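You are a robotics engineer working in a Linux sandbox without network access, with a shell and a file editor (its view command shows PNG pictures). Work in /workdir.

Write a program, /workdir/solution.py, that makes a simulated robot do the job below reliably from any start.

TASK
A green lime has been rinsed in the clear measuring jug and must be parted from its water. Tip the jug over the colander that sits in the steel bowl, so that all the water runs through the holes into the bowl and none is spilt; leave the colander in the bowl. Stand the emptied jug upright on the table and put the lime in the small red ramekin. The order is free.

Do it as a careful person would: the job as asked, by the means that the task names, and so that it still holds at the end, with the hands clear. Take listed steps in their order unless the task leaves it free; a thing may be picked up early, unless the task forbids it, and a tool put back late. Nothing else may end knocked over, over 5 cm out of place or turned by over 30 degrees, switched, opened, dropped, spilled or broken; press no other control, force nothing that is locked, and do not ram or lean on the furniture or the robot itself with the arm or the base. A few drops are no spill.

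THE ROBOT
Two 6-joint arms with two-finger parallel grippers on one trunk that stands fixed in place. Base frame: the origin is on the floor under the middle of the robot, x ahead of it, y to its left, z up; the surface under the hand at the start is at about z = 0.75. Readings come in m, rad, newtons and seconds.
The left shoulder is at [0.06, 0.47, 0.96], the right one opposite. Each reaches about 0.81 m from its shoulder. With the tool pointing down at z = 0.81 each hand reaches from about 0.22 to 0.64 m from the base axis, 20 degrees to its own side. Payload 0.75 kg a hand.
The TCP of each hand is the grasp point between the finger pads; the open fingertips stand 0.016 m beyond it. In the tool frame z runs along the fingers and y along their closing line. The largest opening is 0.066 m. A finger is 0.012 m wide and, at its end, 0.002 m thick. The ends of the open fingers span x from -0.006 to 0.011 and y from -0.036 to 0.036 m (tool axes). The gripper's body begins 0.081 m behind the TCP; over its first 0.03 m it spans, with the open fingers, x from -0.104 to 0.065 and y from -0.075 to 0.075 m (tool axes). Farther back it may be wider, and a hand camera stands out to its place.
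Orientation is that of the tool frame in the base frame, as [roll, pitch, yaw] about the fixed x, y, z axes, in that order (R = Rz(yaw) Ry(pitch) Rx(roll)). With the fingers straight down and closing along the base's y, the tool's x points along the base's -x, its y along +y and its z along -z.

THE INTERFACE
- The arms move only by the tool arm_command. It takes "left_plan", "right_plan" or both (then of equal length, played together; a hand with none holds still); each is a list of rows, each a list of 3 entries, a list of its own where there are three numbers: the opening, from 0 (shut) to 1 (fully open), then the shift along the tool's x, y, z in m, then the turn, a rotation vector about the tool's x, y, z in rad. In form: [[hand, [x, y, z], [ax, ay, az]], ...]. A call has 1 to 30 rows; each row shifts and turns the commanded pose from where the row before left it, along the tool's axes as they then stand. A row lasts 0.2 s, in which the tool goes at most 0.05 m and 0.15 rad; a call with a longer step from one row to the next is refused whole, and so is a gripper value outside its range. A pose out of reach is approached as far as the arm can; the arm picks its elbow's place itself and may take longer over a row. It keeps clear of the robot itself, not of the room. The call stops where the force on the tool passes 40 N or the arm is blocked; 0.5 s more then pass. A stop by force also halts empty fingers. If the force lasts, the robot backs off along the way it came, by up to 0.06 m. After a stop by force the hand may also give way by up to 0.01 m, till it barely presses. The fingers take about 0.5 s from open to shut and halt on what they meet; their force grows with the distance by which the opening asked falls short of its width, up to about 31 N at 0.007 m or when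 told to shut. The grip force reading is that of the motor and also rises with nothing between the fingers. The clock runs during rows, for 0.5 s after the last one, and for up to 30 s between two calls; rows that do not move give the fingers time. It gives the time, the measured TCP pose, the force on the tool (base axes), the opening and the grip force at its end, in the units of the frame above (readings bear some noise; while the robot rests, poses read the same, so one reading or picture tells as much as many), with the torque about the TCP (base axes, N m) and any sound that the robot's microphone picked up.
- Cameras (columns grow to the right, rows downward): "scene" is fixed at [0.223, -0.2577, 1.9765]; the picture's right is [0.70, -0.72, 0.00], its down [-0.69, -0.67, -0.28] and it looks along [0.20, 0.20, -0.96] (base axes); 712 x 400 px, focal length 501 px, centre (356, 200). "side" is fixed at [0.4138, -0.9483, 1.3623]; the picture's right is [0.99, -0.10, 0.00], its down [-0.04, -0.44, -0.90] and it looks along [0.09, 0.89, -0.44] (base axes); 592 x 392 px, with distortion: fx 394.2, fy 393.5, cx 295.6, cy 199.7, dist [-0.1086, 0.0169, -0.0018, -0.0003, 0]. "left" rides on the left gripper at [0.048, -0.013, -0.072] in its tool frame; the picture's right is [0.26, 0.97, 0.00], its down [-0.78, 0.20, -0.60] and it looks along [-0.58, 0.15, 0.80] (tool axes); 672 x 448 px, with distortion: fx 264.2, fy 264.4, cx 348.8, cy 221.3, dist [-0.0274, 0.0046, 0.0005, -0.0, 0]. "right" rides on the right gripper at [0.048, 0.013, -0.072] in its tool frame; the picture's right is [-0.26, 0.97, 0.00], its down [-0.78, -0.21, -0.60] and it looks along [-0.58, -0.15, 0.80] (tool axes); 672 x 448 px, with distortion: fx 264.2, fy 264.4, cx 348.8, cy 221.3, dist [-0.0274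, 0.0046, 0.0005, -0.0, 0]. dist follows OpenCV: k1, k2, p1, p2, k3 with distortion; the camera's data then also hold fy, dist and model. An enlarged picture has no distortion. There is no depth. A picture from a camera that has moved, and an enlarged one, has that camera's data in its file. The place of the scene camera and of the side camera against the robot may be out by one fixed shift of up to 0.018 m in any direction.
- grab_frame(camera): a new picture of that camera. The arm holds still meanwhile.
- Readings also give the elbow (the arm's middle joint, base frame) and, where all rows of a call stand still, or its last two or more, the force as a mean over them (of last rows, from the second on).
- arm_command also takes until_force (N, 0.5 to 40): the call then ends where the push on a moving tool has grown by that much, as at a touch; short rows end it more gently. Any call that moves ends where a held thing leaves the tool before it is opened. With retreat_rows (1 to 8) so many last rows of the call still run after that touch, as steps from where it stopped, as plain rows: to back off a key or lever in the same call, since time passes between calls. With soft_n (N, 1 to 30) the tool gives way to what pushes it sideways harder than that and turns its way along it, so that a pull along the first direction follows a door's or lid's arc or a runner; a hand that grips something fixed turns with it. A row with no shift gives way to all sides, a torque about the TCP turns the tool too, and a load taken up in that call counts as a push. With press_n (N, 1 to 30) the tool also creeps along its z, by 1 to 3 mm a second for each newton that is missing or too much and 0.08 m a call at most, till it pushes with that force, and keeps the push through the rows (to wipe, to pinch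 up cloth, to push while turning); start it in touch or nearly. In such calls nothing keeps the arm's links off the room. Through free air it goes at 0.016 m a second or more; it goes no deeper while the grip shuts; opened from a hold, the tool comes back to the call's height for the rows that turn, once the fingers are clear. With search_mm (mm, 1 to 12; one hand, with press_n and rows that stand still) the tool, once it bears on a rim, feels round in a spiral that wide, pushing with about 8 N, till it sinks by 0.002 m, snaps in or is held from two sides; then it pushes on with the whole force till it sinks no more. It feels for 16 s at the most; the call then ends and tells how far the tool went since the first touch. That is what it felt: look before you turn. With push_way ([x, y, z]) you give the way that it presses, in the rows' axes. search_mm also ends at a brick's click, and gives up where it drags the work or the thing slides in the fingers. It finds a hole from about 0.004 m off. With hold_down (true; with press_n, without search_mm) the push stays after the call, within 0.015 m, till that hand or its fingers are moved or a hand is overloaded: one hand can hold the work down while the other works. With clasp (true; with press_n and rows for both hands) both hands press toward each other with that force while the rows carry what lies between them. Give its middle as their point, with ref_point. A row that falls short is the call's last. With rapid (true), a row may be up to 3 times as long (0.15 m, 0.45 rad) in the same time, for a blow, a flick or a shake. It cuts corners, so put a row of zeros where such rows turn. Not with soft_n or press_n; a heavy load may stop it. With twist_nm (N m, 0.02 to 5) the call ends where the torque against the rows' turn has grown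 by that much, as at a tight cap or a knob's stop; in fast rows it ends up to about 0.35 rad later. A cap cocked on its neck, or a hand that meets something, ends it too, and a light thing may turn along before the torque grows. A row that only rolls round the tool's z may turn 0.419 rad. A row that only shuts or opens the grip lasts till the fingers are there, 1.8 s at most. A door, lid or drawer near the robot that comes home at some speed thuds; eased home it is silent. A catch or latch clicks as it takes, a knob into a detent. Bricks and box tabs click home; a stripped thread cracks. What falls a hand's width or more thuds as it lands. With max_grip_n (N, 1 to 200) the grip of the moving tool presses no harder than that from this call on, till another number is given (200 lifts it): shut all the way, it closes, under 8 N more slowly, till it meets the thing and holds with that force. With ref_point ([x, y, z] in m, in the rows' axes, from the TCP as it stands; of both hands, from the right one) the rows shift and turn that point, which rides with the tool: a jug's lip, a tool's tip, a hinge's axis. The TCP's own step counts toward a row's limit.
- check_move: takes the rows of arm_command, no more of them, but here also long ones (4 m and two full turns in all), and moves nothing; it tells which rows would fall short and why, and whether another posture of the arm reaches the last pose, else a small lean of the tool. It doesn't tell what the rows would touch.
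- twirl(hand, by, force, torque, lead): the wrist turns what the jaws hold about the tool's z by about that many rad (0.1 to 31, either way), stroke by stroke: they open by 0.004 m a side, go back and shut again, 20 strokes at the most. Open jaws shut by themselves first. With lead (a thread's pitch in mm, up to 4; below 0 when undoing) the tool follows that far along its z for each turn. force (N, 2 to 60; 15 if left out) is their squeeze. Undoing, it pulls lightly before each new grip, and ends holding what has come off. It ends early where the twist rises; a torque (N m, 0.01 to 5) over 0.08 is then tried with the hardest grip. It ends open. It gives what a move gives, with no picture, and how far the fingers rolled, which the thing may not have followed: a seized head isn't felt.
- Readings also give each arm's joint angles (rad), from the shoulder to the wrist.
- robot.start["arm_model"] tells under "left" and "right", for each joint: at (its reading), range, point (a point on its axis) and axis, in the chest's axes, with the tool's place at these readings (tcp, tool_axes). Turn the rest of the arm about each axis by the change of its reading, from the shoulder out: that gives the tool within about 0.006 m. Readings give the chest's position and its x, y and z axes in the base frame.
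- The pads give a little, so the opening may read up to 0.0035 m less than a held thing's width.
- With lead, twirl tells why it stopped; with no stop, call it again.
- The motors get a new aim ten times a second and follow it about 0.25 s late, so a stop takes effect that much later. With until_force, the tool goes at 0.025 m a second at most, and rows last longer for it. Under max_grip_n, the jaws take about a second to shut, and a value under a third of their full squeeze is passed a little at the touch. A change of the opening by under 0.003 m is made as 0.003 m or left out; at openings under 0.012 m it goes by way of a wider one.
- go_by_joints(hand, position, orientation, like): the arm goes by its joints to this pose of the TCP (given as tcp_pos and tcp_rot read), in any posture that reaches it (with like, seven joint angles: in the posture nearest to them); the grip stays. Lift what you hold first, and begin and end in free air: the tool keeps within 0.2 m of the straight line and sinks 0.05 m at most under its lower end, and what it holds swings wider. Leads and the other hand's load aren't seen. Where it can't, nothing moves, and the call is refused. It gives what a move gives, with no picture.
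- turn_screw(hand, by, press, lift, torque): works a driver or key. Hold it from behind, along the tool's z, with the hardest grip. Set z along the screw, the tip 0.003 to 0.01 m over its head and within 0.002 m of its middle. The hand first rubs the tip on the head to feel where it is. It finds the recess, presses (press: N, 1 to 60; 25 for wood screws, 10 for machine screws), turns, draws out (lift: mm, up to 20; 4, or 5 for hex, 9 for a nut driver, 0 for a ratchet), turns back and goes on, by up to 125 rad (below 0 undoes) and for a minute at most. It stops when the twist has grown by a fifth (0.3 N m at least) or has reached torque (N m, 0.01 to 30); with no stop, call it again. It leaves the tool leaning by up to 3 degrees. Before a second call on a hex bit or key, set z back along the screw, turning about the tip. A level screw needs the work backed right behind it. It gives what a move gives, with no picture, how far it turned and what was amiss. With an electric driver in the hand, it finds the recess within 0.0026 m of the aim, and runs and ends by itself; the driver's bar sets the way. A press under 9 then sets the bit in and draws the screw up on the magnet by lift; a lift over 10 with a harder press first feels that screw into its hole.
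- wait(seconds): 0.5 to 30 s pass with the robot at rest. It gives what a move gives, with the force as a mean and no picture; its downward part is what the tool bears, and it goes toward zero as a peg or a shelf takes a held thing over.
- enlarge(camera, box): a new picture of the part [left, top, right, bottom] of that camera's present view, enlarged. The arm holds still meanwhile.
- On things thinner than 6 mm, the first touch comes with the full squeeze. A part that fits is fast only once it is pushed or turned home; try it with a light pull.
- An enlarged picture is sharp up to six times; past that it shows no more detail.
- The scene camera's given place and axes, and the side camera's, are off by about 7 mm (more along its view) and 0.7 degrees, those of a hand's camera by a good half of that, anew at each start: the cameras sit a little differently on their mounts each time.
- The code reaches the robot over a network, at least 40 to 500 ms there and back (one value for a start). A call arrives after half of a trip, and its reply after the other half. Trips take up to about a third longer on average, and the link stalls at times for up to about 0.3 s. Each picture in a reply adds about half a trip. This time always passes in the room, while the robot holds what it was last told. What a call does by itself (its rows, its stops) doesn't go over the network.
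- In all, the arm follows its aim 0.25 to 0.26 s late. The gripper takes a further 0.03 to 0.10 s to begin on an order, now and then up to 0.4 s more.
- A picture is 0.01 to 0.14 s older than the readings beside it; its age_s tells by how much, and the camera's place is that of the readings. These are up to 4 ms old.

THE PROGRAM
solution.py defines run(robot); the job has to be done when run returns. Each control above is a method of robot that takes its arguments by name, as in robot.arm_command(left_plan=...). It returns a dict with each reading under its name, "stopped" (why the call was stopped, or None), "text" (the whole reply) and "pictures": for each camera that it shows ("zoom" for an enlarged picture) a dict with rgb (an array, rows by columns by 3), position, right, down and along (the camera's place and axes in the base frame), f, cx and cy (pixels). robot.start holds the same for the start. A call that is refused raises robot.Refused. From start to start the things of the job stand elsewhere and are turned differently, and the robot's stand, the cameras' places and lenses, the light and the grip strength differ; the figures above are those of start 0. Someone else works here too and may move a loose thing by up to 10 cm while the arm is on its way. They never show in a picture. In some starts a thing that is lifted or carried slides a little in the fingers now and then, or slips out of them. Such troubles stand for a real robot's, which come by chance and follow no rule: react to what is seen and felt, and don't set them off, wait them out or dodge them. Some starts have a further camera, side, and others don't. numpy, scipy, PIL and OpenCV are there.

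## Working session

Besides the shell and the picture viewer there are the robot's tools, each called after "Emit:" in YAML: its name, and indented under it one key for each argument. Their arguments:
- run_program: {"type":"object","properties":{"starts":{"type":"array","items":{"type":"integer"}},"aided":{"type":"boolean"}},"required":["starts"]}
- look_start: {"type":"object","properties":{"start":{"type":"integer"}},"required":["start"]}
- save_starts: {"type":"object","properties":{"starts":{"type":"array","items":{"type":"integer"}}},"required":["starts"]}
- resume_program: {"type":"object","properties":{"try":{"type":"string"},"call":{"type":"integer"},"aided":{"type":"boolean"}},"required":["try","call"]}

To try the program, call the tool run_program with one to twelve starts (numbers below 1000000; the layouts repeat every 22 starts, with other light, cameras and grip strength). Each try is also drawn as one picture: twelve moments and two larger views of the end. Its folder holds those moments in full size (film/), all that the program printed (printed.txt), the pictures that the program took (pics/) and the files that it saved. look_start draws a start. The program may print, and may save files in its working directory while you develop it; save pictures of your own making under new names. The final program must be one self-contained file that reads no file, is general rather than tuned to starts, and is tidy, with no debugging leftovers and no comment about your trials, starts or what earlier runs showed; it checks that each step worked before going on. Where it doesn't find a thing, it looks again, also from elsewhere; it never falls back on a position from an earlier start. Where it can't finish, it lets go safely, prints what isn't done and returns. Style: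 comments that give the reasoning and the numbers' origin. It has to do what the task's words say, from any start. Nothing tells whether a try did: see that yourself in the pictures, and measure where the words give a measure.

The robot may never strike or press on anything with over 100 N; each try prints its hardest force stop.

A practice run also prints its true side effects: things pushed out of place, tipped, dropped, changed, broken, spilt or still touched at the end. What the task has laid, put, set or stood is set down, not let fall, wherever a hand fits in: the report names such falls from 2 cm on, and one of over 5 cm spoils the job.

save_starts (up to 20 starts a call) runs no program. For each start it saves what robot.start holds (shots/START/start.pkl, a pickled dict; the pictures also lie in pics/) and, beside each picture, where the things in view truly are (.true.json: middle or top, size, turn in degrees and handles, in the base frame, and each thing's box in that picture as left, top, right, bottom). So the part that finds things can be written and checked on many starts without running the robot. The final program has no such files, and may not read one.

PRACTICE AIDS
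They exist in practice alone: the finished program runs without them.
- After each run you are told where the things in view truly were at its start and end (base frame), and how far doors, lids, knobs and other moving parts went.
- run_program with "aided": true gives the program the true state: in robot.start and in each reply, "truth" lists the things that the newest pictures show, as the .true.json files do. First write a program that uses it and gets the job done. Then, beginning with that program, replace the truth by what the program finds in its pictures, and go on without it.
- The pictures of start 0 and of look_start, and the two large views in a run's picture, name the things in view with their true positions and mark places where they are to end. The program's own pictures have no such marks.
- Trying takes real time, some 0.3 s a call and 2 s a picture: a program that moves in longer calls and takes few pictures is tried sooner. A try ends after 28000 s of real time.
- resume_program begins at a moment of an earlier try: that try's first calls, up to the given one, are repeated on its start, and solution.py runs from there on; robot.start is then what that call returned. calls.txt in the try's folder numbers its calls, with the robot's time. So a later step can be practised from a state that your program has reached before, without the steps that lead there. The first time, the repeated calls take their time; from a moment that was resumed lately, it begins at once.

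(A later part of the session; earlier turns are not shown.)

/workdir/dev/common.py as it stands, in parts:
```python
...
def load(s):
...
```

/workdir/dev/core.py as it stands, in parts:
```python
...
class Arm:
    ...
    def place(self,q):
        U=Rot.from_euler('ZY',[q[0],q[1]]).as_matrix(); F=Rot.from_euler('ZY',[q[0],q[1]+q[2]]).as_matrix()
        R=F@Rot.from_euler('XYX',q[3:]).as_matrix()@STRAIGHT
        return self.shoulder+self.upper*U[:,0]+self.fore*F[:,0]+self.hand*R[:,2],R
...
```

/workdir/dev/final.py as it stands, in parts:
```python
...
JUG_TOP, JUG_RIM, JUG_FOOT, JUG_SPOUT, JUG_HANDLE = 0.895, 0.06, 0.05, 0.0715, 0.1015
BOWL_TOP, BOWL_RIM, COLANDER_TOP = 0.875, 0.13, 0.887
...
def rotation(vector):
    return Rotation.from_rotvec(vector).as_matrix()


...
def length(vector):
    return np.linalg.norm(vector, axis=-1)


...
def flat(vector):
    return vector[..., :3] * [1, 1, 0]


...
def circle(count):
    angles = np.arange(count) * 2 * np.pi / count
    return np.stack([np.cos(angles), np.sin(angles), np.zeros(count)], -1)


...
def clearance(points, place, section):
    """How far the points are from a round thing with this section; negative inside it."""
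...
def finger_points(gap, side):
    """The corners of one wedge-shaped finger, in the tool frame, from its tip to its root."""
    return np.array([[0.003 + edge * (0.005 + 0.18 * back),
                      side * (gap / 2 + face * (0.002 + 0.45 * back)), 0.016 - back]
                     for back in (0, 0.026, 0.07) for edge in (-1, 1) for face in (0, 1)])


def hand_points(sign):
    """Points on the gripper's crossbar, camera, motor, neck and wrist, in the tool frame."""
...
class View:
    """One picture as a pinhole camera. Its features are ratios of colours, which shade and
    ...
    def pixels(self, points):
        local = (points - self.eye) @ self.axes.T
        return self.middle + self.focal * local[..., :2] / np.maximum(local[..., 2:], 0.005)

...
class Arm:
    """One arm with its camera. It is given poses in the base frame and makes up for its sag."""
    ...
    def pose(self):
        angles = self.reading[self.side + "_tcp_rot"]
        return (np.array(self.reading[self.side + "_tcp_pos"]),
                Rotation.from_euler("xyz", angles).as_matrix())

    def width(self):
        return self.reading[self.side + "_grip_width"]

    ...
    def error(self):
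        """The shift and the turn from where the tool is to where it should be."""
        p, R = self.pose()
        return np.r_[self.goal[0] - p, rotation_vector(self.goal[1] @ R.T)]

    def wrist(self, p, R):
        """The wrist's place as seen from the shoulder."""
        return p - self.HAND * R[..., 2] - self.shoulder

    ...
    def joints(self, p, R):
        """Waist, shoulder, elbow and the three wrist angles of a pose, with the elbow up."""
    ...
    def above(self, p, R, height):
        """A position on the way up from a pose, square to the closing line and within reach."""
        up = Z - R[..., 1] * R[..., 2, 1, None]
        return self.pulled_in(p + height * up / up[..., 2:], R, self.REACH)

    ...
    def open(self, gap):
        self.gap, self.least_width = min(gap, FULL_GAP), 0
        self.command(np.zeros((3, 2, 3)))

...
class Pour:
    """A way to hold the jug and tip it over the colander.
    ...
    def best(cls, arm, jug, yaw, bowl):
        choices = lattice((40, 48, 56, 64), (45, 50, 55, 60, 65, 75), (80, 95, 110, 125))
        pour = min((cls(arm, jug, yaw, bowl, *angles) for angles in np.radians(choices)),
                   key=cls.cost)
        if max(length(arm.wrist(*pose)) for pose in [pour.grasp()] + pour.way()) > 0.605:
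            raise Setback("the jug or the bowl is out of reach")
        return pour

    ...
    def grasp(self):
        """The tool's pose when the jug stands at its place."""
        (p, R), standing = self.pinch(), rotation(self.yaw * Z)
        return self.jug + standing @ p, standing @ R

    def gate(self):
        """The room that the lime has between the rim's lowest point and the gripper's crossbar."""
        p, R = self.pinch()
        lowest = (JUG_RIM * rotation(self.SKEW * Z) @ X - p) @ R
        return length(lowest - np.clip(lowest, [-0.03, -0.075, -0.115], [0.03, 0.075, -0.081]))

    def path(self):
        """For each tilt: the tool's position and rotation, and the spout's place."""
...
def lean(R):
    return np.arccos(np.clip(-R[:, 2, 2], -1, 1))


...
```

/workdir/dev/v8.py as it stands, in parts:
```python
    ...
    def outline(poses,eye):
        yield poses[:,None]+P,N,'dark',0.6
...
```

```bash
cd /workdir/dev; cat > devtail.py <<'EOF'


# ======== development logger (not part of the final program) ========
import builtins as _b, pickle as _pk, sys as _sys, time as _time
np.set_printoptions(precision=4,suppress=True,linewidth=220)
def _log(*a):
    with open('log.txt','a') as f: _b.print(*a,file=f)
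def print(*a): _b.print(*a); _log('PRINT',*a)
_T={}; _N=[0]
_init=View.__init__
def _vinit(self,picture):
    _init(self,picture); rgb=picture['rgb']
    if picture.get('dist') is not None:
        rgb=cv2.undistort(rgb,np.array([[picture['f'],0,picture['cx']],[0,picture['fy'],picture['cy']],[0,0,1.]]),np.array(picture['dist'],float))
    self.im=rgb[:,:,::-1].copy(); self.no=_N[0]; _N[0]+=1; self.who=[]
View.__init__=_vinit
_fit=View.fit
_NAMES={'bowl_outline':'steel mixing bowl','ramekin_outline':'ramekin','lime_outline':'lime','jug_outline':'measuring jug','full_jug_outline':'measuring jug'}
def _callers():
    f=_sys._getframe(2); out=[]
    while f and len(out)<2:
        if f.f_code.co_name not in('measure','go','swing','rise','_follow','<lambda>'): out.append(f.f_code.co_name)
        f=f.f_back
    return '<'.join(out)
def _vfit(self,outline,guess,reach,*a,**k):
    t=_time.process_time(); place,score=_fit(self,outline,guess,reach,*a,**k); n=outline.__name__; err=''
    T=_T.get(_NAMES.get(n))
    if T and abs(place[2])>0.3:
        c=np.array(T['centre'],float)
        if 'jug' in n: c=c-0.015*rotation(np.radians(T['yaw'])*Z)@X+0.073*Z
        if 'bowl' in n: c[2]=BOWL_TOP
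        if 'ramekin' in n: c[2]+=0.023
        err='err %s'%np.round(1000*(place[:3]-c))
    _log(f'  FIT v{self.no} {_callers()} {n} {place} score {score:.2f} {err} {_time.process_time()-t:.1f}s')
    P=np.hstack([p[0] for p in outline(place[None],self.eye)])[0]
    for u in self.pixels(P): cv2.circle(self.im,(int(u[0]*16),int(u[1]*16)),20,(255,0,255) if score>0.2 else (255,255,0),-1,cv2.LINE_AA,4)
    cv2.imwrite(f'v{self.no:02d}.jpg',self.im)
    return place,score
View.fit=_vfit
_fol=Arm.follow
def _follow(self,way,*a,**k):
    _fol(self,way,*a,**k); r=self.reading; h=self.side; e=self.error()
    _log(f"t={r['t']} {h[0]} {_callers()} p={self.pose()[0]} e={np.round(e[:3]*1000,1)} {np.round(np.degrees(e[3:]),1)} sag={np.round(self.sag[:3]*1000)} D={length(self.wrist(*self.goal)):.3f} F={length(np.array(r[h+'_ft_force'])):.0f} w={self.width()}")
Arm.follow=_follow
_md=Pour.measure_depth
def _mdepth(self):
    d=self.depth; _md(self); _log(f'  DEPTH {d:.3f} -> {self.depth:.3f} gate {self.gate():.3f}',np.degrees([self.around,self.pitch,self.sweep]))
Pour.measure_depth=_mdepth
_pr=plan_reach
def plan_reach(arm,target,held,gap,obstacles,preference,near=None):
    p,R=_pr(arm,target,held,gap,obstacles,preference,near)
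    room=lambda P:min(clearance(arm.above(p,R,h)+P@R.T,*o).min() for o in obstacles for h in(0,0.025,0.05,0.08,0.11))
    _log('  PLAN body %.3f fingers %.3f D %.3f lean %.0f roll %.0f pref %.3f'%(room(hand_points(arm.sign)),room(np.vstack([finger_points(gap,s) for s in(-1,1)])),length(arm.wrist(p,R)),np.degrees(lean(R[None])[0]),np.degrees(arm.joints(p,R)[5]),preference(R[None])[0]))
    return p,R
class _Robot:
    def __init__(s,r): s.r=r; s.start=r.start; s.Refused=r.Refused; _T.update({t['name']:t for t in r.start.get('truth',[])})
    def __getattr__(s,n):
        def call(**k):
            r=getattr(s.r,n)(**k)
            if r.get('truth'):
                _T.update({t['name']:t for t in r['truth']})
                _log('  TRUE',{t['name'][:7]:(t['centre'],t['yaw'],t['tilt']) for t in r['truth'] if t['name'] in('lime','measuring jug','colander','ramekin')})
            if r.get('stopped'): _log('  STOPPED',r['stopped'])
            if r.get('heard'): _log('  HEARD',r['heard'])
            if n=='arm_command':
                for h in('left','right'):
                    rows=k.get(h+'_plan')
                    if rows and not np.any([x[1] for x in rows]): _log('  GRIP',h,round(rows[0][0]*0.066,4),r[h+'_grip_width'],r[h+'_grip_force'])
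            return r
        return call
_run=run
def run(robot): _run(_Robot(robot))
EOF
cat > t11.py <<'EOF'
from common import *
import time,types
exec(open('final.py').read())
np.set_printoptions(precision=3,suppress=True,linewidth=200)
for s in range(22):
    d,T,B=load(s); robot=types.SimpleNamespace(start=d); t=time.time()
    R_=Arm(robot,'right')
    j=np.array(T['measuring jug']['centre']); j=flat(j)-0.015*Y+JUG_TOP*Z; b=flat(np.array(T['steel mixing bowl']['centre']))+BOWL_TOP*Z
    t=time.time();P=Pour.best(R_,j,-np.pi/2,b); p,R,l=P.path(); q=R_.joints(p,R)
    print(s,j[:2],np.degrees([P.around,P.pitch,P.sweep]),'depth %.3f gate %.3f'%(P.depth,P.gate()),'D %.3f'%length(R_.wrist(p,R)).max(),'off',length(flat(l-b))[[4,6,9,13]],'lipz',l[[6,9,10],2],'q4 %.2f %.2f'%(q[:,4].min(),R_.joints(*P.grasp())[4]),'%.1fs'%(time.time()-t))
EOF
python3 t11.py
```

```text
0 [ 0.38  -0.193] [ 40.  65. 125.] depth 0.030 gate 0.062 D 0.570 off [0.037 0.017 0.02  0.02 ] lipz [0.95  0.912 0.912] q4 0.59 0.43 0.1s
1 [ 0.38  -0.198] [ 40.  65. 125.] depth 0.030 gate 0.062 D 0.570 off [0.033 0.019 0.02  0.02 ] lipz [0.95  0.912 0.912] q4 0.59 0.43 0.1s
2 [ 0.384 -0.25 ] [ 40.  75. 125.] depth 0.030 gate 0.062 D 0.570 off [0.024 0.02  0.02  0.02 ] lipz [0.95  0.912 0.912] q4 0.80 0.63 0.1s
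3 [ 0.38  -0.342] [40. 75. 95.] depth 0.030 gate 0.062 D 0.560 off [0.02 0.02 0.02 0.02] lipz [0.95  0.912 0.912] q4 1.16 0.58 0.1s
4 [ 0.38  -0.204] [ 40.  65. 125.] depth 0.030 gate 0.062 D 0.570 off [0.029 0.02  0.02  0.02 ] lipz [0.95  0.912 0.912] q4 0.59 0.42 0.1s
5 [ 0.467 -0.25 ] [ 40.  65. 125.] depth 0.030 gate 0.062 D 0.570 off [0.044 0.017 0.02  0.02 ] lipz [0.95  0.912 0.912] q4 0.59 0.46 0.1s
6 [ 0.482 -0.2  ] [ 56.  65. 125.] depth 0.019 gate 0.061 D 0.570 off [0.066 0.036 0.018 0.018] lipz [0.95  0.912 0.912] q4 0.64 0.58 0.1s
7 [ 0.38  -0.125] [ 56.  65. 125.] depth 0.019 gate 0.061 D 0.570 off [0.07  0.039 0.019 0.018] lipz [0.95  0.912 0.912] q4 0.64 0.51 0.1s
8 [ 0.43  -0.267] [ 40.  75. 125.] depth 0.030 gate 0.062 D 0.570 off [0.037 0.018 0.02  0.02 ] lipz [0.95  0.912 0.912] q4 0.81 0.66 0.1s
9 [ 0.38  -0.131] [ 48.  65. 125.] depth 0.026 gate 0.060 D 0.570 off [0.075 0.043 0.019 0.018] lipz [0.95  0.912 0.912] q4 0.61 0.50 0.1s
10 [ 0.431 -0.3  ] [ 40.  75. 125.] depth 0.030 gate 0.062 D 0.570 off [0.019 0.02  0.02  0.02 ] lipz [0.95  0.912 0.912] q4 0.79 0.64 0.1s
11 [ 0.541 -0.2  ] [ 56.  50. 110.] depth 0.015 gate 0.060 D 0.577 off [0.075 0.055 0.045 0.045] lipz [0.95  0.913 0.919] q4 0.66 0.41 0.1s
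12 [ 0.38 -0.34] [40. 75. 95.] depth 0.030 gate 0.062 D 0.561 off [0.02 0.02 0.02 0.02] lipz [0.95  0.912 0.912] q4 1.16 0.58 0.1s
13 [ 0.43 -0.24] [ 40.  65. 125.] depth 0.030 gate 0.062 D 0.570 off [0.029 0.02  0.02  0.02 ] lipz [0.95  0.912 0.912] q4 0.59 0.42 0.1s
14 [ 0.366 -0.25 ] [ 40.  75. 125.] depth 0.030 gate 0.062 D 0.570 off [0.018 0.02  0.02  0.02 ] lipz [0.95  0.912 0.912] q4 0.79 0.61 0.1s
15 [ 0.43  -0.176] [ 48.  65. 125.] depth 0.026 gate 0.060 D 0.570 off [0.065 0.033 0.018 0.02 ] lipz [0.95  0.912 0.912] q4 0.61 0.49 0.1s
16 [ 0.344 -0.2  ] [ 40.  75. 125.] depth 0.030 gate 0.062 D 0.570 off [0.041 0.018 0.02  0.02 ] lipz [0.95  0.912 0.912] q4 0.81 0.65 0.1s
17 [ 0.38  -0.179] [ 40.  65. 125.] depth 0.030 gate 0.062 D 0.570 off [0.048 0.019 0.02  0.02 ] lipz [0.95  0.912 0.912] q4 0.59 0.45 0.1s
18 [ 0.38  -0.282] [ 40.  75. 110.] depth 0.030 gate 0.062 D 0.570 off [0.02 0.02 0.02 0.02] lipz [0.95  0.912 0.912] q4 1.08 0.60 0.1s
19 [ 0.478 -0.25 ] [ 40.  65. 125.] depth 0.030 gate 0.062 D 0.570 off [0.051 0.021 0.02  0.02 ] lipz [0.95  0.912 0.912] q4 0.59 0.48 0.1s
20 [ 0.43  -0.335] [48. 65. 80.] depth 0.026 gate 0.060 D 0.567 off [0.02 0.02 0.02 0.02] lipz [0.95  0.912 0.912] q4 1.00 0.45 0.1s
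21 [ 0.377 -0.35 ] [40. 75. 95.] depth 0.030 gate 0.062 D 0.553 off [0.02 0.02 0.02 0.02] lipz [0.95  0.912 0.912] q4 1.16 0.57 0.1s
```

```bash
cd /workdir; wc dev/final.py dev/devtail.py; sed -n 1,420p dev/final.py
```

```text
  967  5976 46546 dev/final.py
   72   263  4055 dev/devtail.py
 1039  6239 50601 total
"""Drain a lime through the colander, stand the jug back and put the lime in the ramekin.

The right hand pinches the jug's wall, tips water and lime into the colander and stands the jug
where it was. The left hand then carries the lime from the colander to the ramekin.

The overhead camera finds things to a few centimetres. The hand cameras then measure them against
the fingers, which cancels the error of the arms' own readings. A step that fails a check raises
Setback: the hands get clear, and the step begins again with a fresh look.

Lengths are in m and angles in rad. A pose is (position, rotation matrix) in the base frame.
"""
import copy
from collections import namedtuple

import cv2
import numpy as np
from scipy.spatial.transform import Rotation

X, Y, Z = np.eye(3)

# Measured on the things themselves: heights above the floor, and radii from each thing's axis.
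# The place of a vessel is the middle of its rim.
TABLE = 0.75
JUG_TOP, JUG_RIM, JUG_FOOT, JUG_SPOUT, JUG_HANDLE = 0.895, 0.06, 0.05, 0.0715, 0.1015
BOWL_TOP, BOWL_RIM, COLANDER_TOP = 0.875, 0.13, 0.887
RAMEKIN_TOP, RAMEKIN_RIM, RAMEKIN_INSIDE = 0.796, 0.0428, 0.0375
LIME_RADII = np.array([0.028, 0.0235, 0.0235])
LIME_ON_TABLE, LIME_IN_COLANDER = 0.776, 0.807  # its middle; jug and ramekin add only 2 to 4 mm
JUG_HEIGHT = JUG_TOP - TABLE

# Sections (radius, height) of what a hand has to keep off: the colander's inside, its handles
# and the table beyond; and the ramekin as a solid block.
BOWL_SECTION = np.array([[0, 0.782], [0.056, 0.782], [0.082, 0.807], [0.096, 0.826],
                         [0.105, 0.85], [0.109, COLANDER_TOP], [0.15, COLANDER_TOP],
                         [0.152, TABLE], [2, TABLE]]) - [0, BOWL_TOP]
RAMEKIN_SECTION = np.array([[0, RAMEKIN_TOP], [0.045, RAMEKIN_TOP], [0.046, TABLE],
                            [2, TABLE]]) - [0, RAMEKIN_TOP]

FULL_GAP = 0.066  # of the fingers
FREE_HEIGHT = 0.96  # here the fingertips, or a held lime, pass 3 cm over the jug and the colander
ATTEMPTS = 4


class Setback(Exception):
    """A step did not work out."""


# ---------------------------------------------------------------------------------- geometry

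# The tool's axes when it points along the base's x and closes along its y.
LEVEL = np.array([[0, 0, 1], [0, 1, 0], [-1, 0, 0]])


def rotation(vector):
    return Rotation.from_rotvec(vector).as_matrix()


def rotation_vector(matrix):
    return Rotation.from_matrix(matrix).as_rotvec()


def length(vector):
    return np.linalg.norm(vector, axis=-1)


def unit(vector):
    return vector / length(vector)[..., None]


def flat(vector):
    return vector[..., :3] * [1, 1, 0]


def heading(vector):
    return np.arctan2(vector[..., 1], vector[..., 0])


def aim(towards, pitch):
    """The tool's rotation when it points to this heading, by pitch below the level."""
    return Rotation.from_euler("ZY", [towards, pitch]).as_matrix() @ LEVEL


def circle(count):
    angles = np.arange(count) * 2 * np.pi / count
    return np.stack([np.cos(angles), np.sin(angles), np.zeros(count)], -1)


def lattice(*ticks):
    return np.stack(np.meshgrid(*ticks), -1).reshape(-1, len(ticks))


def yawed(vectors, yaws):
    """The vectors turned about z, once for each of the yaws."""
    cos, sin = np.cos(yaws)[:, None], np.sin(yaws)[:, None]
    x, y, z = np.moveaxis(vectors, -1, 0)
    return np.stack(np.broadcast_arrays(cos * x - sin * y, sin * x + cos * y, z), -1)


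def between(start, end, step, turn):
    """Evenly spaced poses after start up to end, at most step and turn apart."""
    shift, twist = end[0] - start[0], rotation_vector(start[1].T @ end[1])
    count = int(np.ceil(max(1, length(shift) / step, length(twist) / turn)))
    return [(start[0] + part * shift, start[1] @ rotation(part * twist))
            for part in np.arange(1, count + 1) / count]


def nearest(poses, pose):
    """The index of the most similar pose; a turn counts as the shift it makes 0.1 m out."""
    return int(np.argmin([length(p - pose[0]) + 0.1 * length(rotation_vector(R @ pose[1].T))
                          for p, R in poses]))


def clearance(points, place, section):
    """How far the points are from a round thing with this section; negative inside it."""
    spot = np.stack([length(flat(points - place)), points[..., 2] - place[2]], -1)
    distance = np.inf
    for a, b in zip(section, section[1:]):
        part = np.clip((spot - a) @ (b - a) / length(b - a) ** 2, 0, 1)
        distance = np.minimum(distance, length(spot - a - part[..., None] * (b - a)))
    return np.where(spot[..., 1] < np.interp(spot[..., 0], *section.T), -distance, distance)


def finger_points(gap, side):
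    """The corners of one wedge-shaped finger, in the tool frame, from its tip to its root."""
    return np.array([[0.003 + edge * (0.005 + 0.18 * back),
                      side * (gap / 2 + face * (0.002 + 0.45 * back)), 0.016 - back]
                     for back in (0, 0.026, 0.07) for edge in (-1, 1) for face in (0, 1)])


def hand_points(sign):
    """Points on the gripper's crossbar, camera, motor, neck and wrist, in the tool frame."""
    return np.vstack([lattice((-0.03, 0, 0.03), (-0.075, 0, 0.075), (-0.115, -0.098, -0.081)),
                      lattice((0.04, 0.066), (-sign * 0.003, -sign * 0.029), (-0.1, -0.07)),
                      lattice((-0.104, -0.06), (-0.022, 0.022), (-0.135, -0.095)),
                      lattice((-0.03, 0.03), (-0.028, 0.028), (-0.17, -0.13)),
                      0.04 * circle(8) - 0.2 * Z])


# ------------------------------------------------------------------------------------ seeing
# Things are found by their outlines. An outline function gives, for each of many places and for
# the camera's position: points on the edge, the outward direction there, a feature that is higher
# inside than outside, and the step in that feature that makes a clear edge.

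def bowl_outline(places, eye):
    yield places[:, None] + BOWL_RIM * circle(60), circle(60), "grey", 0.3


def ramekin_outline(places, eye):
    """The edge between the white inside and the red outside."""
    for feature, step in (("green", 0.2), ("grey", 0.4)):
        yield places[:, None] + RAMEKIN_RIM * circle(32), circle(32), feature, step


def lime_outline(places, eye):
    """The silhouette of a ball, or of an ellipsoid if the places include its long axis' yaw."""
    has_yaw = places.shape[1] > 3
    yaws = places[:, 3] if has_yaw else np.zeros(len(places))
    radii = LIME_RADII if has_yaw else LIME_RADII.mean()
    sight = yawed((eye - places[:, :3])[:, None], -yaws) / radii
    far, sight = length(sight)[..., None], unit(sight)
    across = unit(np.cross(sight, Y + 0.5 * X))  # any direction that no camera looks along
    around = circle(42)[:, :1] * across + circle(42)[:, 1:2] * np.cross(sight, across)
    edge = (sight / far + np.sqrt(np.maximum(1 - far ** -2, 0)) * around) * radii
    edge, outward = places[:, None, :3] + yawed(edge, yaws), yawed(around, yaws)
    yield edge, outward, "green", 0.3
    yield edge[:, ::3], outward[:, ::3], "any", 0.5  # in the hand's shadow it has little colour


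# Edges of the handle and the spout, as point and outward direction; the spout points along x.
JUG_MARKS = np.array(
    [[-r, side * 0.01, -0.012, 0, side, 0] for r in (0.07, 0.078, 0.086, 0.094) for side in (-1, 1)]
    + 2 * [[-JUG_HANDLE, 0, -0.02, -1, 0, 0], [JUG_SPOUT, 0, 0, 1, 0, 0]]
    + [[0.063, side * 0.015, 0, 0.8, side * 0.6, 0] for side in (-1, 1)])


def jug_outline(places, eye):
    """Rim and foot, and handle and spout if the places include the spout's yaw.

    Each layer of the clear wall greys the table a little. Where the camera sees the wall from
    outside (it flares by 0.069), the extra layer lies outside the rim's ellipse, not inside.
    """
    middle, out = places[:, None, :3], circle(48)
    near = ((out - 0.069 * Z) * (eye - middle - JUG_RIM * out)).sum(-1, keepdims=True) > 0
    yield middle + JUG_RIM * out, np.where(near, -out, out), "grey", 0.2
    yield middle + JUG_FOOT * out[::2] - JUG_HEIGHT * Z, out[::2] * near[:, ::2], "grey", 0.2
    if places.shape[1] > 3:
        yaws = places[:, 3]
        yield middle + yawed(JUG_MARKS[:, :3], yaws), yawed(JUG_MARKS[:, 3:], yaws), "grey", 0.2


def full_jug_outline(places, eye):
    """The jug is faint from afar, so its water and the lime in it count as well."""
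    yield from jug_outline(places, eye)
    level = places[:, None] + (LIME_ON_TABLE - JUG_TOP) * Z
    yield level + JUG_FOOT * circle(16), circle(16), "grey", 0.2
    yield level + LIME_RADII.mean() * circle(16), circle(16), "green", 0.2


def finger_outline(shifts, eye):
    """The edges of the open fingers that the hand's camera sees, in the tool frame."""
    for side in (-1, 1):
        back = np.linspace(0.002, 0.04, 7)[:, None]
        tip = np.array([0, side * FULL_GAP / 2, 0.016])
        ridge = tip + [0.0085, side * 0.002, 0] + back * [0.19, side * 0.45, -1]
        pad = np.vstack([tip - 0.002 * X + back * [-0.17, 0, -1],
                         tip + np.outer([0, 0.003, 0.0065], X)])
        yield shifts[:, None] + ridge, X, "dark", 0.6
        yield shifts[:, None] + pad, -side * Y, "dark", 0.6


class View:
    """One picture as a pinhole camera. Its features are ratios of colours, which shade and
    exposure leave alone: steel, china and plastic are greyer than the table, the lime greener."""

    def __init__(self, picture):
        rgb, self.focal = picture["rgb"], picture["f"]
        self.middle = np.array([picture["cx"], picture["cy"]])
        self.eye = np.array(picture["position"], float)
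        self.axes = np.array([picture[name] for name in ("right", "down", "along")], float)
        if picture.get("dist") is not None:
            lens = [[self.focal, 0, picture["cx"]], [0, picture["fy"], picture["cy"]], [0, 0, 1]]
            rgb = cv2.undistort(rgb, np.array(lens, float), np.array(picture["dist"], float))
        r, g, b = np.log(rgb.astype(np.float32) + 10).transpose(2, 0, 1)  # 10 calms the grain
        self.features = {"grey": b - r, "green": g - 0.7 * r - 0.3 * b, "dark": -g, "any": g}
        self.visible = np.ones(g.shape, np.float32)

    def placed(self, eye, axes):
        """The same picture with its camera at another place, or given in another frame."""
        view = copy.copy(self)
        view.eye, view.axes, view.visible = eye, axes, np.ones_like(self.visible)
        return view

    def pixels(self, points):
        local = (points - self.eye) @ self.axes.T
        return self.middle + self.focal * local[..., :2] / np.maximum(local[..., 2:], 0.005)

    def hide(self, points):
        """Leave out what lies behind these points' hull, with a margin of 8 pixels."""
        hull = cv2.convexHull(self.pixels(points).astype(np.int32))
        cv2.fillConvexPoly(self.visible, hull, 0)
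        cv2.polylines(self.visible, [hull], True, 0, 16)

    def scores(self, outline, places, width):
        """For each place, the share of the outline that shows an edge within this width."""
        distance = max((places[:, :3].mean(0) - self.eye) @ self.axes[2], 0.05)
        blur = max(0.5 * width * self.focal / distance, 0.7)
        images, scores = {}, []
        for batch in np.array_split(places, len(places) // 4000 + 1):
            votes = []
            for points, outward, feature, clear_step in outline(batch, self.eye):
                if feature not in images:
                    images[feature] = cv2.GaussianBlur(self.features[feature], (0, 0), blur)
                sides = [self.pixels(points + way * width * outward).astype(np.float32)
                         for way in (-1, 1)]
                inner, outer = (cv2.remap(images[feature], uv, None, cv2.INTER_LINEAR)
                                for uv in sides)
                seen = np.minimum(*(cv2.remap(self.visible, uv, None, cv2.INTER_LINEAR)
                                    for uv in sides)) > 0.99
                step = abs(inner - outer) if feature == "any" else inner - outer
                votes.append(np.tanh(step / clear_step) * seen)
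            scores.append(np.hstack(votes).mean(1))
        return np.concatenate(scores)

    def fit(self, outline, guess, reach, coarse, fine, avoid=(), lever=0.08):
        """The best place within reach of the guess, and its score, by ever finer grids.

        avoid lists (place, radius) to keep out of. A fourth coordinate is a yaw; lever is how
        far it moves the outline for each rad.
        """
        reach = np.array(reach, float)
        scale = np.array([1, 1, 1, lever])[:len(reach)]

        def grid(span, step):
            counts = np.ceil(span * scale / step - 1e-6)
            return lattice(*(np.arange(-n, n + 1) for n in counts)) * step / scale

        step, places = coarse, guess + grid(reach, coarse)
        for place, radius in avoid:
            places = places[length(flat(places) - flat(place)) > radius]
        scores = self.scores(outline, places, 1.2 * step)
        while step > fine:
            peaks = []
            for _ in range(6 if step == coarse else 3):  # a blurred picture may rank them wrongly
                peaks.append(places[np.argmax(scores)])
                scores[np.abs((places - peaks[-1]) * scale).max(1) < 2.5 * step] = -1
            around = grid((reach > 0) * step / scale, step / 2)
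            step, places = step / 2, np.vstack([peak + around for peak in peaks])
            scores = self.scores(outline, places, 1.2 * step)
        return places[np.argmax(scores)], scores.max()


# How to search for each thing: the height of its place, the radius of a close look at it, the
# grid's step, and a score between what the thing itself and what its surroundings reach.
Thing = namedtuple("Thing", "name outline height radius step enough")
BOWL = Thing("bowl", bowl_outline, BOWL_TOP, 0.19, 0.012, 0.25)
RAMEKIN = Thing("ramekin", ramekin_outline, RAMEKIN_TOP, 0.12, 0.005, 0.35)
JUG = Thing("jug", full_jug_outline, JUG_TOP, 0.17, 0.008, 0.3)
LIME = Thing("lime", lime_outline, LIME_ON_TABLE, 0.12, 0.005, 0.36)
Sighting = namedtuple("Sighting", "place view")


def measure(view, name, outline, guess, reach, coarse, fine, enough):
    """The place of a thing that has to be there."""
    place, score = view.fit(outline, guess, reach, coarse, fine)
    if score < enough:
        raise Setback(f"the {name} is not where it was")
    return place


def lime_near(view, place, height, radius):
    """Where the lime lies within this radius of a place, or None."""
    lime, score = view.fit(lime_outline, flat(place) + height * Z, [radius, radius, 0],
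                           0.005, 0.0025)
    return lime if score > 0.3 and length(flat(lime - place)) < radius else None


# ------------------------------------------------------------------------------------ moving

class Arm:
    """One arm with its camera. It is given poses in the base frame and makes up for its sag."""

    UPPER, FORE, HAND = 0.3058, 0.3, 0.1997  # shoulder to elbow to wrist to TCP, by the arm model
    REACH = 0.596  # shoulder to wrist: a centimetre short of the straight arm
    LAG = np.radians([0, 0.95, 0.5, 0, 0, 0])  # friction stops shoulder and elbow this much short

    def __init__(self, robot, side):
        self.robot, self.side, self.reading = robot, side, robot.start
        self.sign = 1 if side == "left" else -1
        self.shoulder = robot.start["chest position"] + np.array([0.06, self.sign * 0.47, 0])
        self.goal = self.sent = self.pose()
        self.sense = np.zeros(6)  # the way that each joint last moved
        self.sag = np.zeros(6)  # what has to be added to a command, as shift and turn
        self.gap = FULL_GAP
        self.least_width = 0  # while a thing is held: fingers closer than this have lost it
        self.parked = False
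        view = View(robot.start["pictures"][side])
        self.mount = np.array([0.048, -self.sign * 0.013, -0.072])
        self.mount_axes = view.axes @ self.goal[1]
        self.mount_error, self.mount_score = np.zeros(3), 0.5
        self.calibrate(view)

    def pose(self):
        angles = self.reading[self.side + "_tcp_rot"]
        return (np.array(self.reading[self.side + "_tcp_pos"]),
                Rotation.from_euler("xyz", angles).as_matrix())

    def width(self):
        return self.reading[self.side + "_grip_width"]

    def holding(self):
        return self.least_width > 0

    def error(self):
        """The shift and the turn from where the tool is to where it should be."""
        p, R = self.pose()
        return np.r_[self.goal[0] - p, rotation_vector(self.goal[1] @ R.T)]

    def wrist(self, p, R):
        """The wrist's place as seen from the shoulder."""
        return p - self.HAND * R[..., 2] - self.shoulder

    def pulled_in(self, p, R, reach):
        """The position, moved level towards the shoulder till the wrist is within this reach."""
        wrist = self.wrist(p, R)
        too_far = length(flat(wrist)) - np.sqrt(np.maximum(reach ** 2 - wrist[..., 2] ** 2, 0))
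        return p - np.maximum(too_far, 0)[..., None] * unit(flat(wrist))

    def joints(self, p, R):
        """Waist, shoulder, elbow and the three wrist angles of a pose, with the elbow up."""
        wrist = self.wrist(p, R)
        far = np.minimum(length(wrist), self.UPPER + self.FORE - 1e-4)
        rise = np.arctan2(wrist[..., 2], length(flat(wrist)))
        uneven = self.UPPER ** 2 - self.FORE ** 2
        upper = rise + np.arccos((far ** 2 + uneven) / (2 * self.UPPER * far))
        fore = rise - np.arccos((far ** 2 - uneven) / (2 * self.FORE * far))
        forearm = Rotation.from_euler("ZY", np.stack([heading(wrist), -fore], -1)).as_matrix()
        M = np.swapaxes(forearm, -1, -2) @ R @ LEVEL.T
        return np.stack([heading(wrist), -upper, upper - fore,
                         np.arctan2(M[..., 1, 0], -M[..., 2, 0]),
                         np.arccos(np.clip(M[..., 0, 0], -1, 1)),
                         np.arctan2(M[..., 0, 1], M[..., 0, 2])], -1)

    def pose_of(self, q):
        upper, fore = Rotation.from_euler("ZY", [[q[0], q[1]], [q[0], q[1] + q[2]]]).as_matrix()
        R = fore @ Rotation.from_euler("XYX", q[3:]).as_matrix() @ LEVEL
        elbow = self.shoulder + self.UPPER * upper[:, 0]
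        return elbow + self.FORE * fore[:, 0] + self.HAND * R[:, 2], R

    def command(self, steps, **options):
        """Play rows of (shift, turn) and check that a held thing is still there."""
        rows = [[self.gap / FULL_GAP, shift.tolist(), twist.tolist()] for shift, twist in steps]
        self.parked = False
        try:
            self.reading = self.robot.arm_command(**{self.side + "_plan": rows}, **options)
        except self.robot.Refused as why:
            raise Setback(f"a move was refused ({why})")
        for shift, twist in steps:
            self.sent = self.sent[0] + self.sent[1] @ shift, self.sent[1] @ rotation(twist)
        if self.reading["stopped"]:
            self.goal = self.sent = self.pose()
        if self.holding() and self.width() < self.least_width:
            self.goal, self.least_width = self.pose(), 0
            raise Setback(f"the {self.side} hand lost what it held")
        return not self.reading["stopped"]

    def send(self, poses):
        """Command the poses, leading each by the friction's lag and the sag. False if stopped."""
        before, sent, steps = self.joints(*self.goal), self.sent, []
        for pose in poses:
            q = self.joints(*pose)
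            change, before = (q - before)[1:3], q
            moves = abs(change) > 0.002
            if moves.any():  # a resting joint goes with the other, or their frictions would fight
                self.sense[1:3] = np.sign(np.where(moves, change, change[::-1]))
            p, R = self.pose_of(q + self.sense * self.LAG)
            p, R = p + self.sag[:3], rotation(self.sag[3:]) @ R
            for p, R in between(sent, (self.pulled_in(p, R, 0.603), R), 0.048, 0.145):
                steps.append(((p - sent[0]) @ sent[1], rotation_vector(sent[1].T @ R)))
                sent = p, R
        return all(self.command(steps[k:k + 30]) for k in range(0, len(steps), 30))
```

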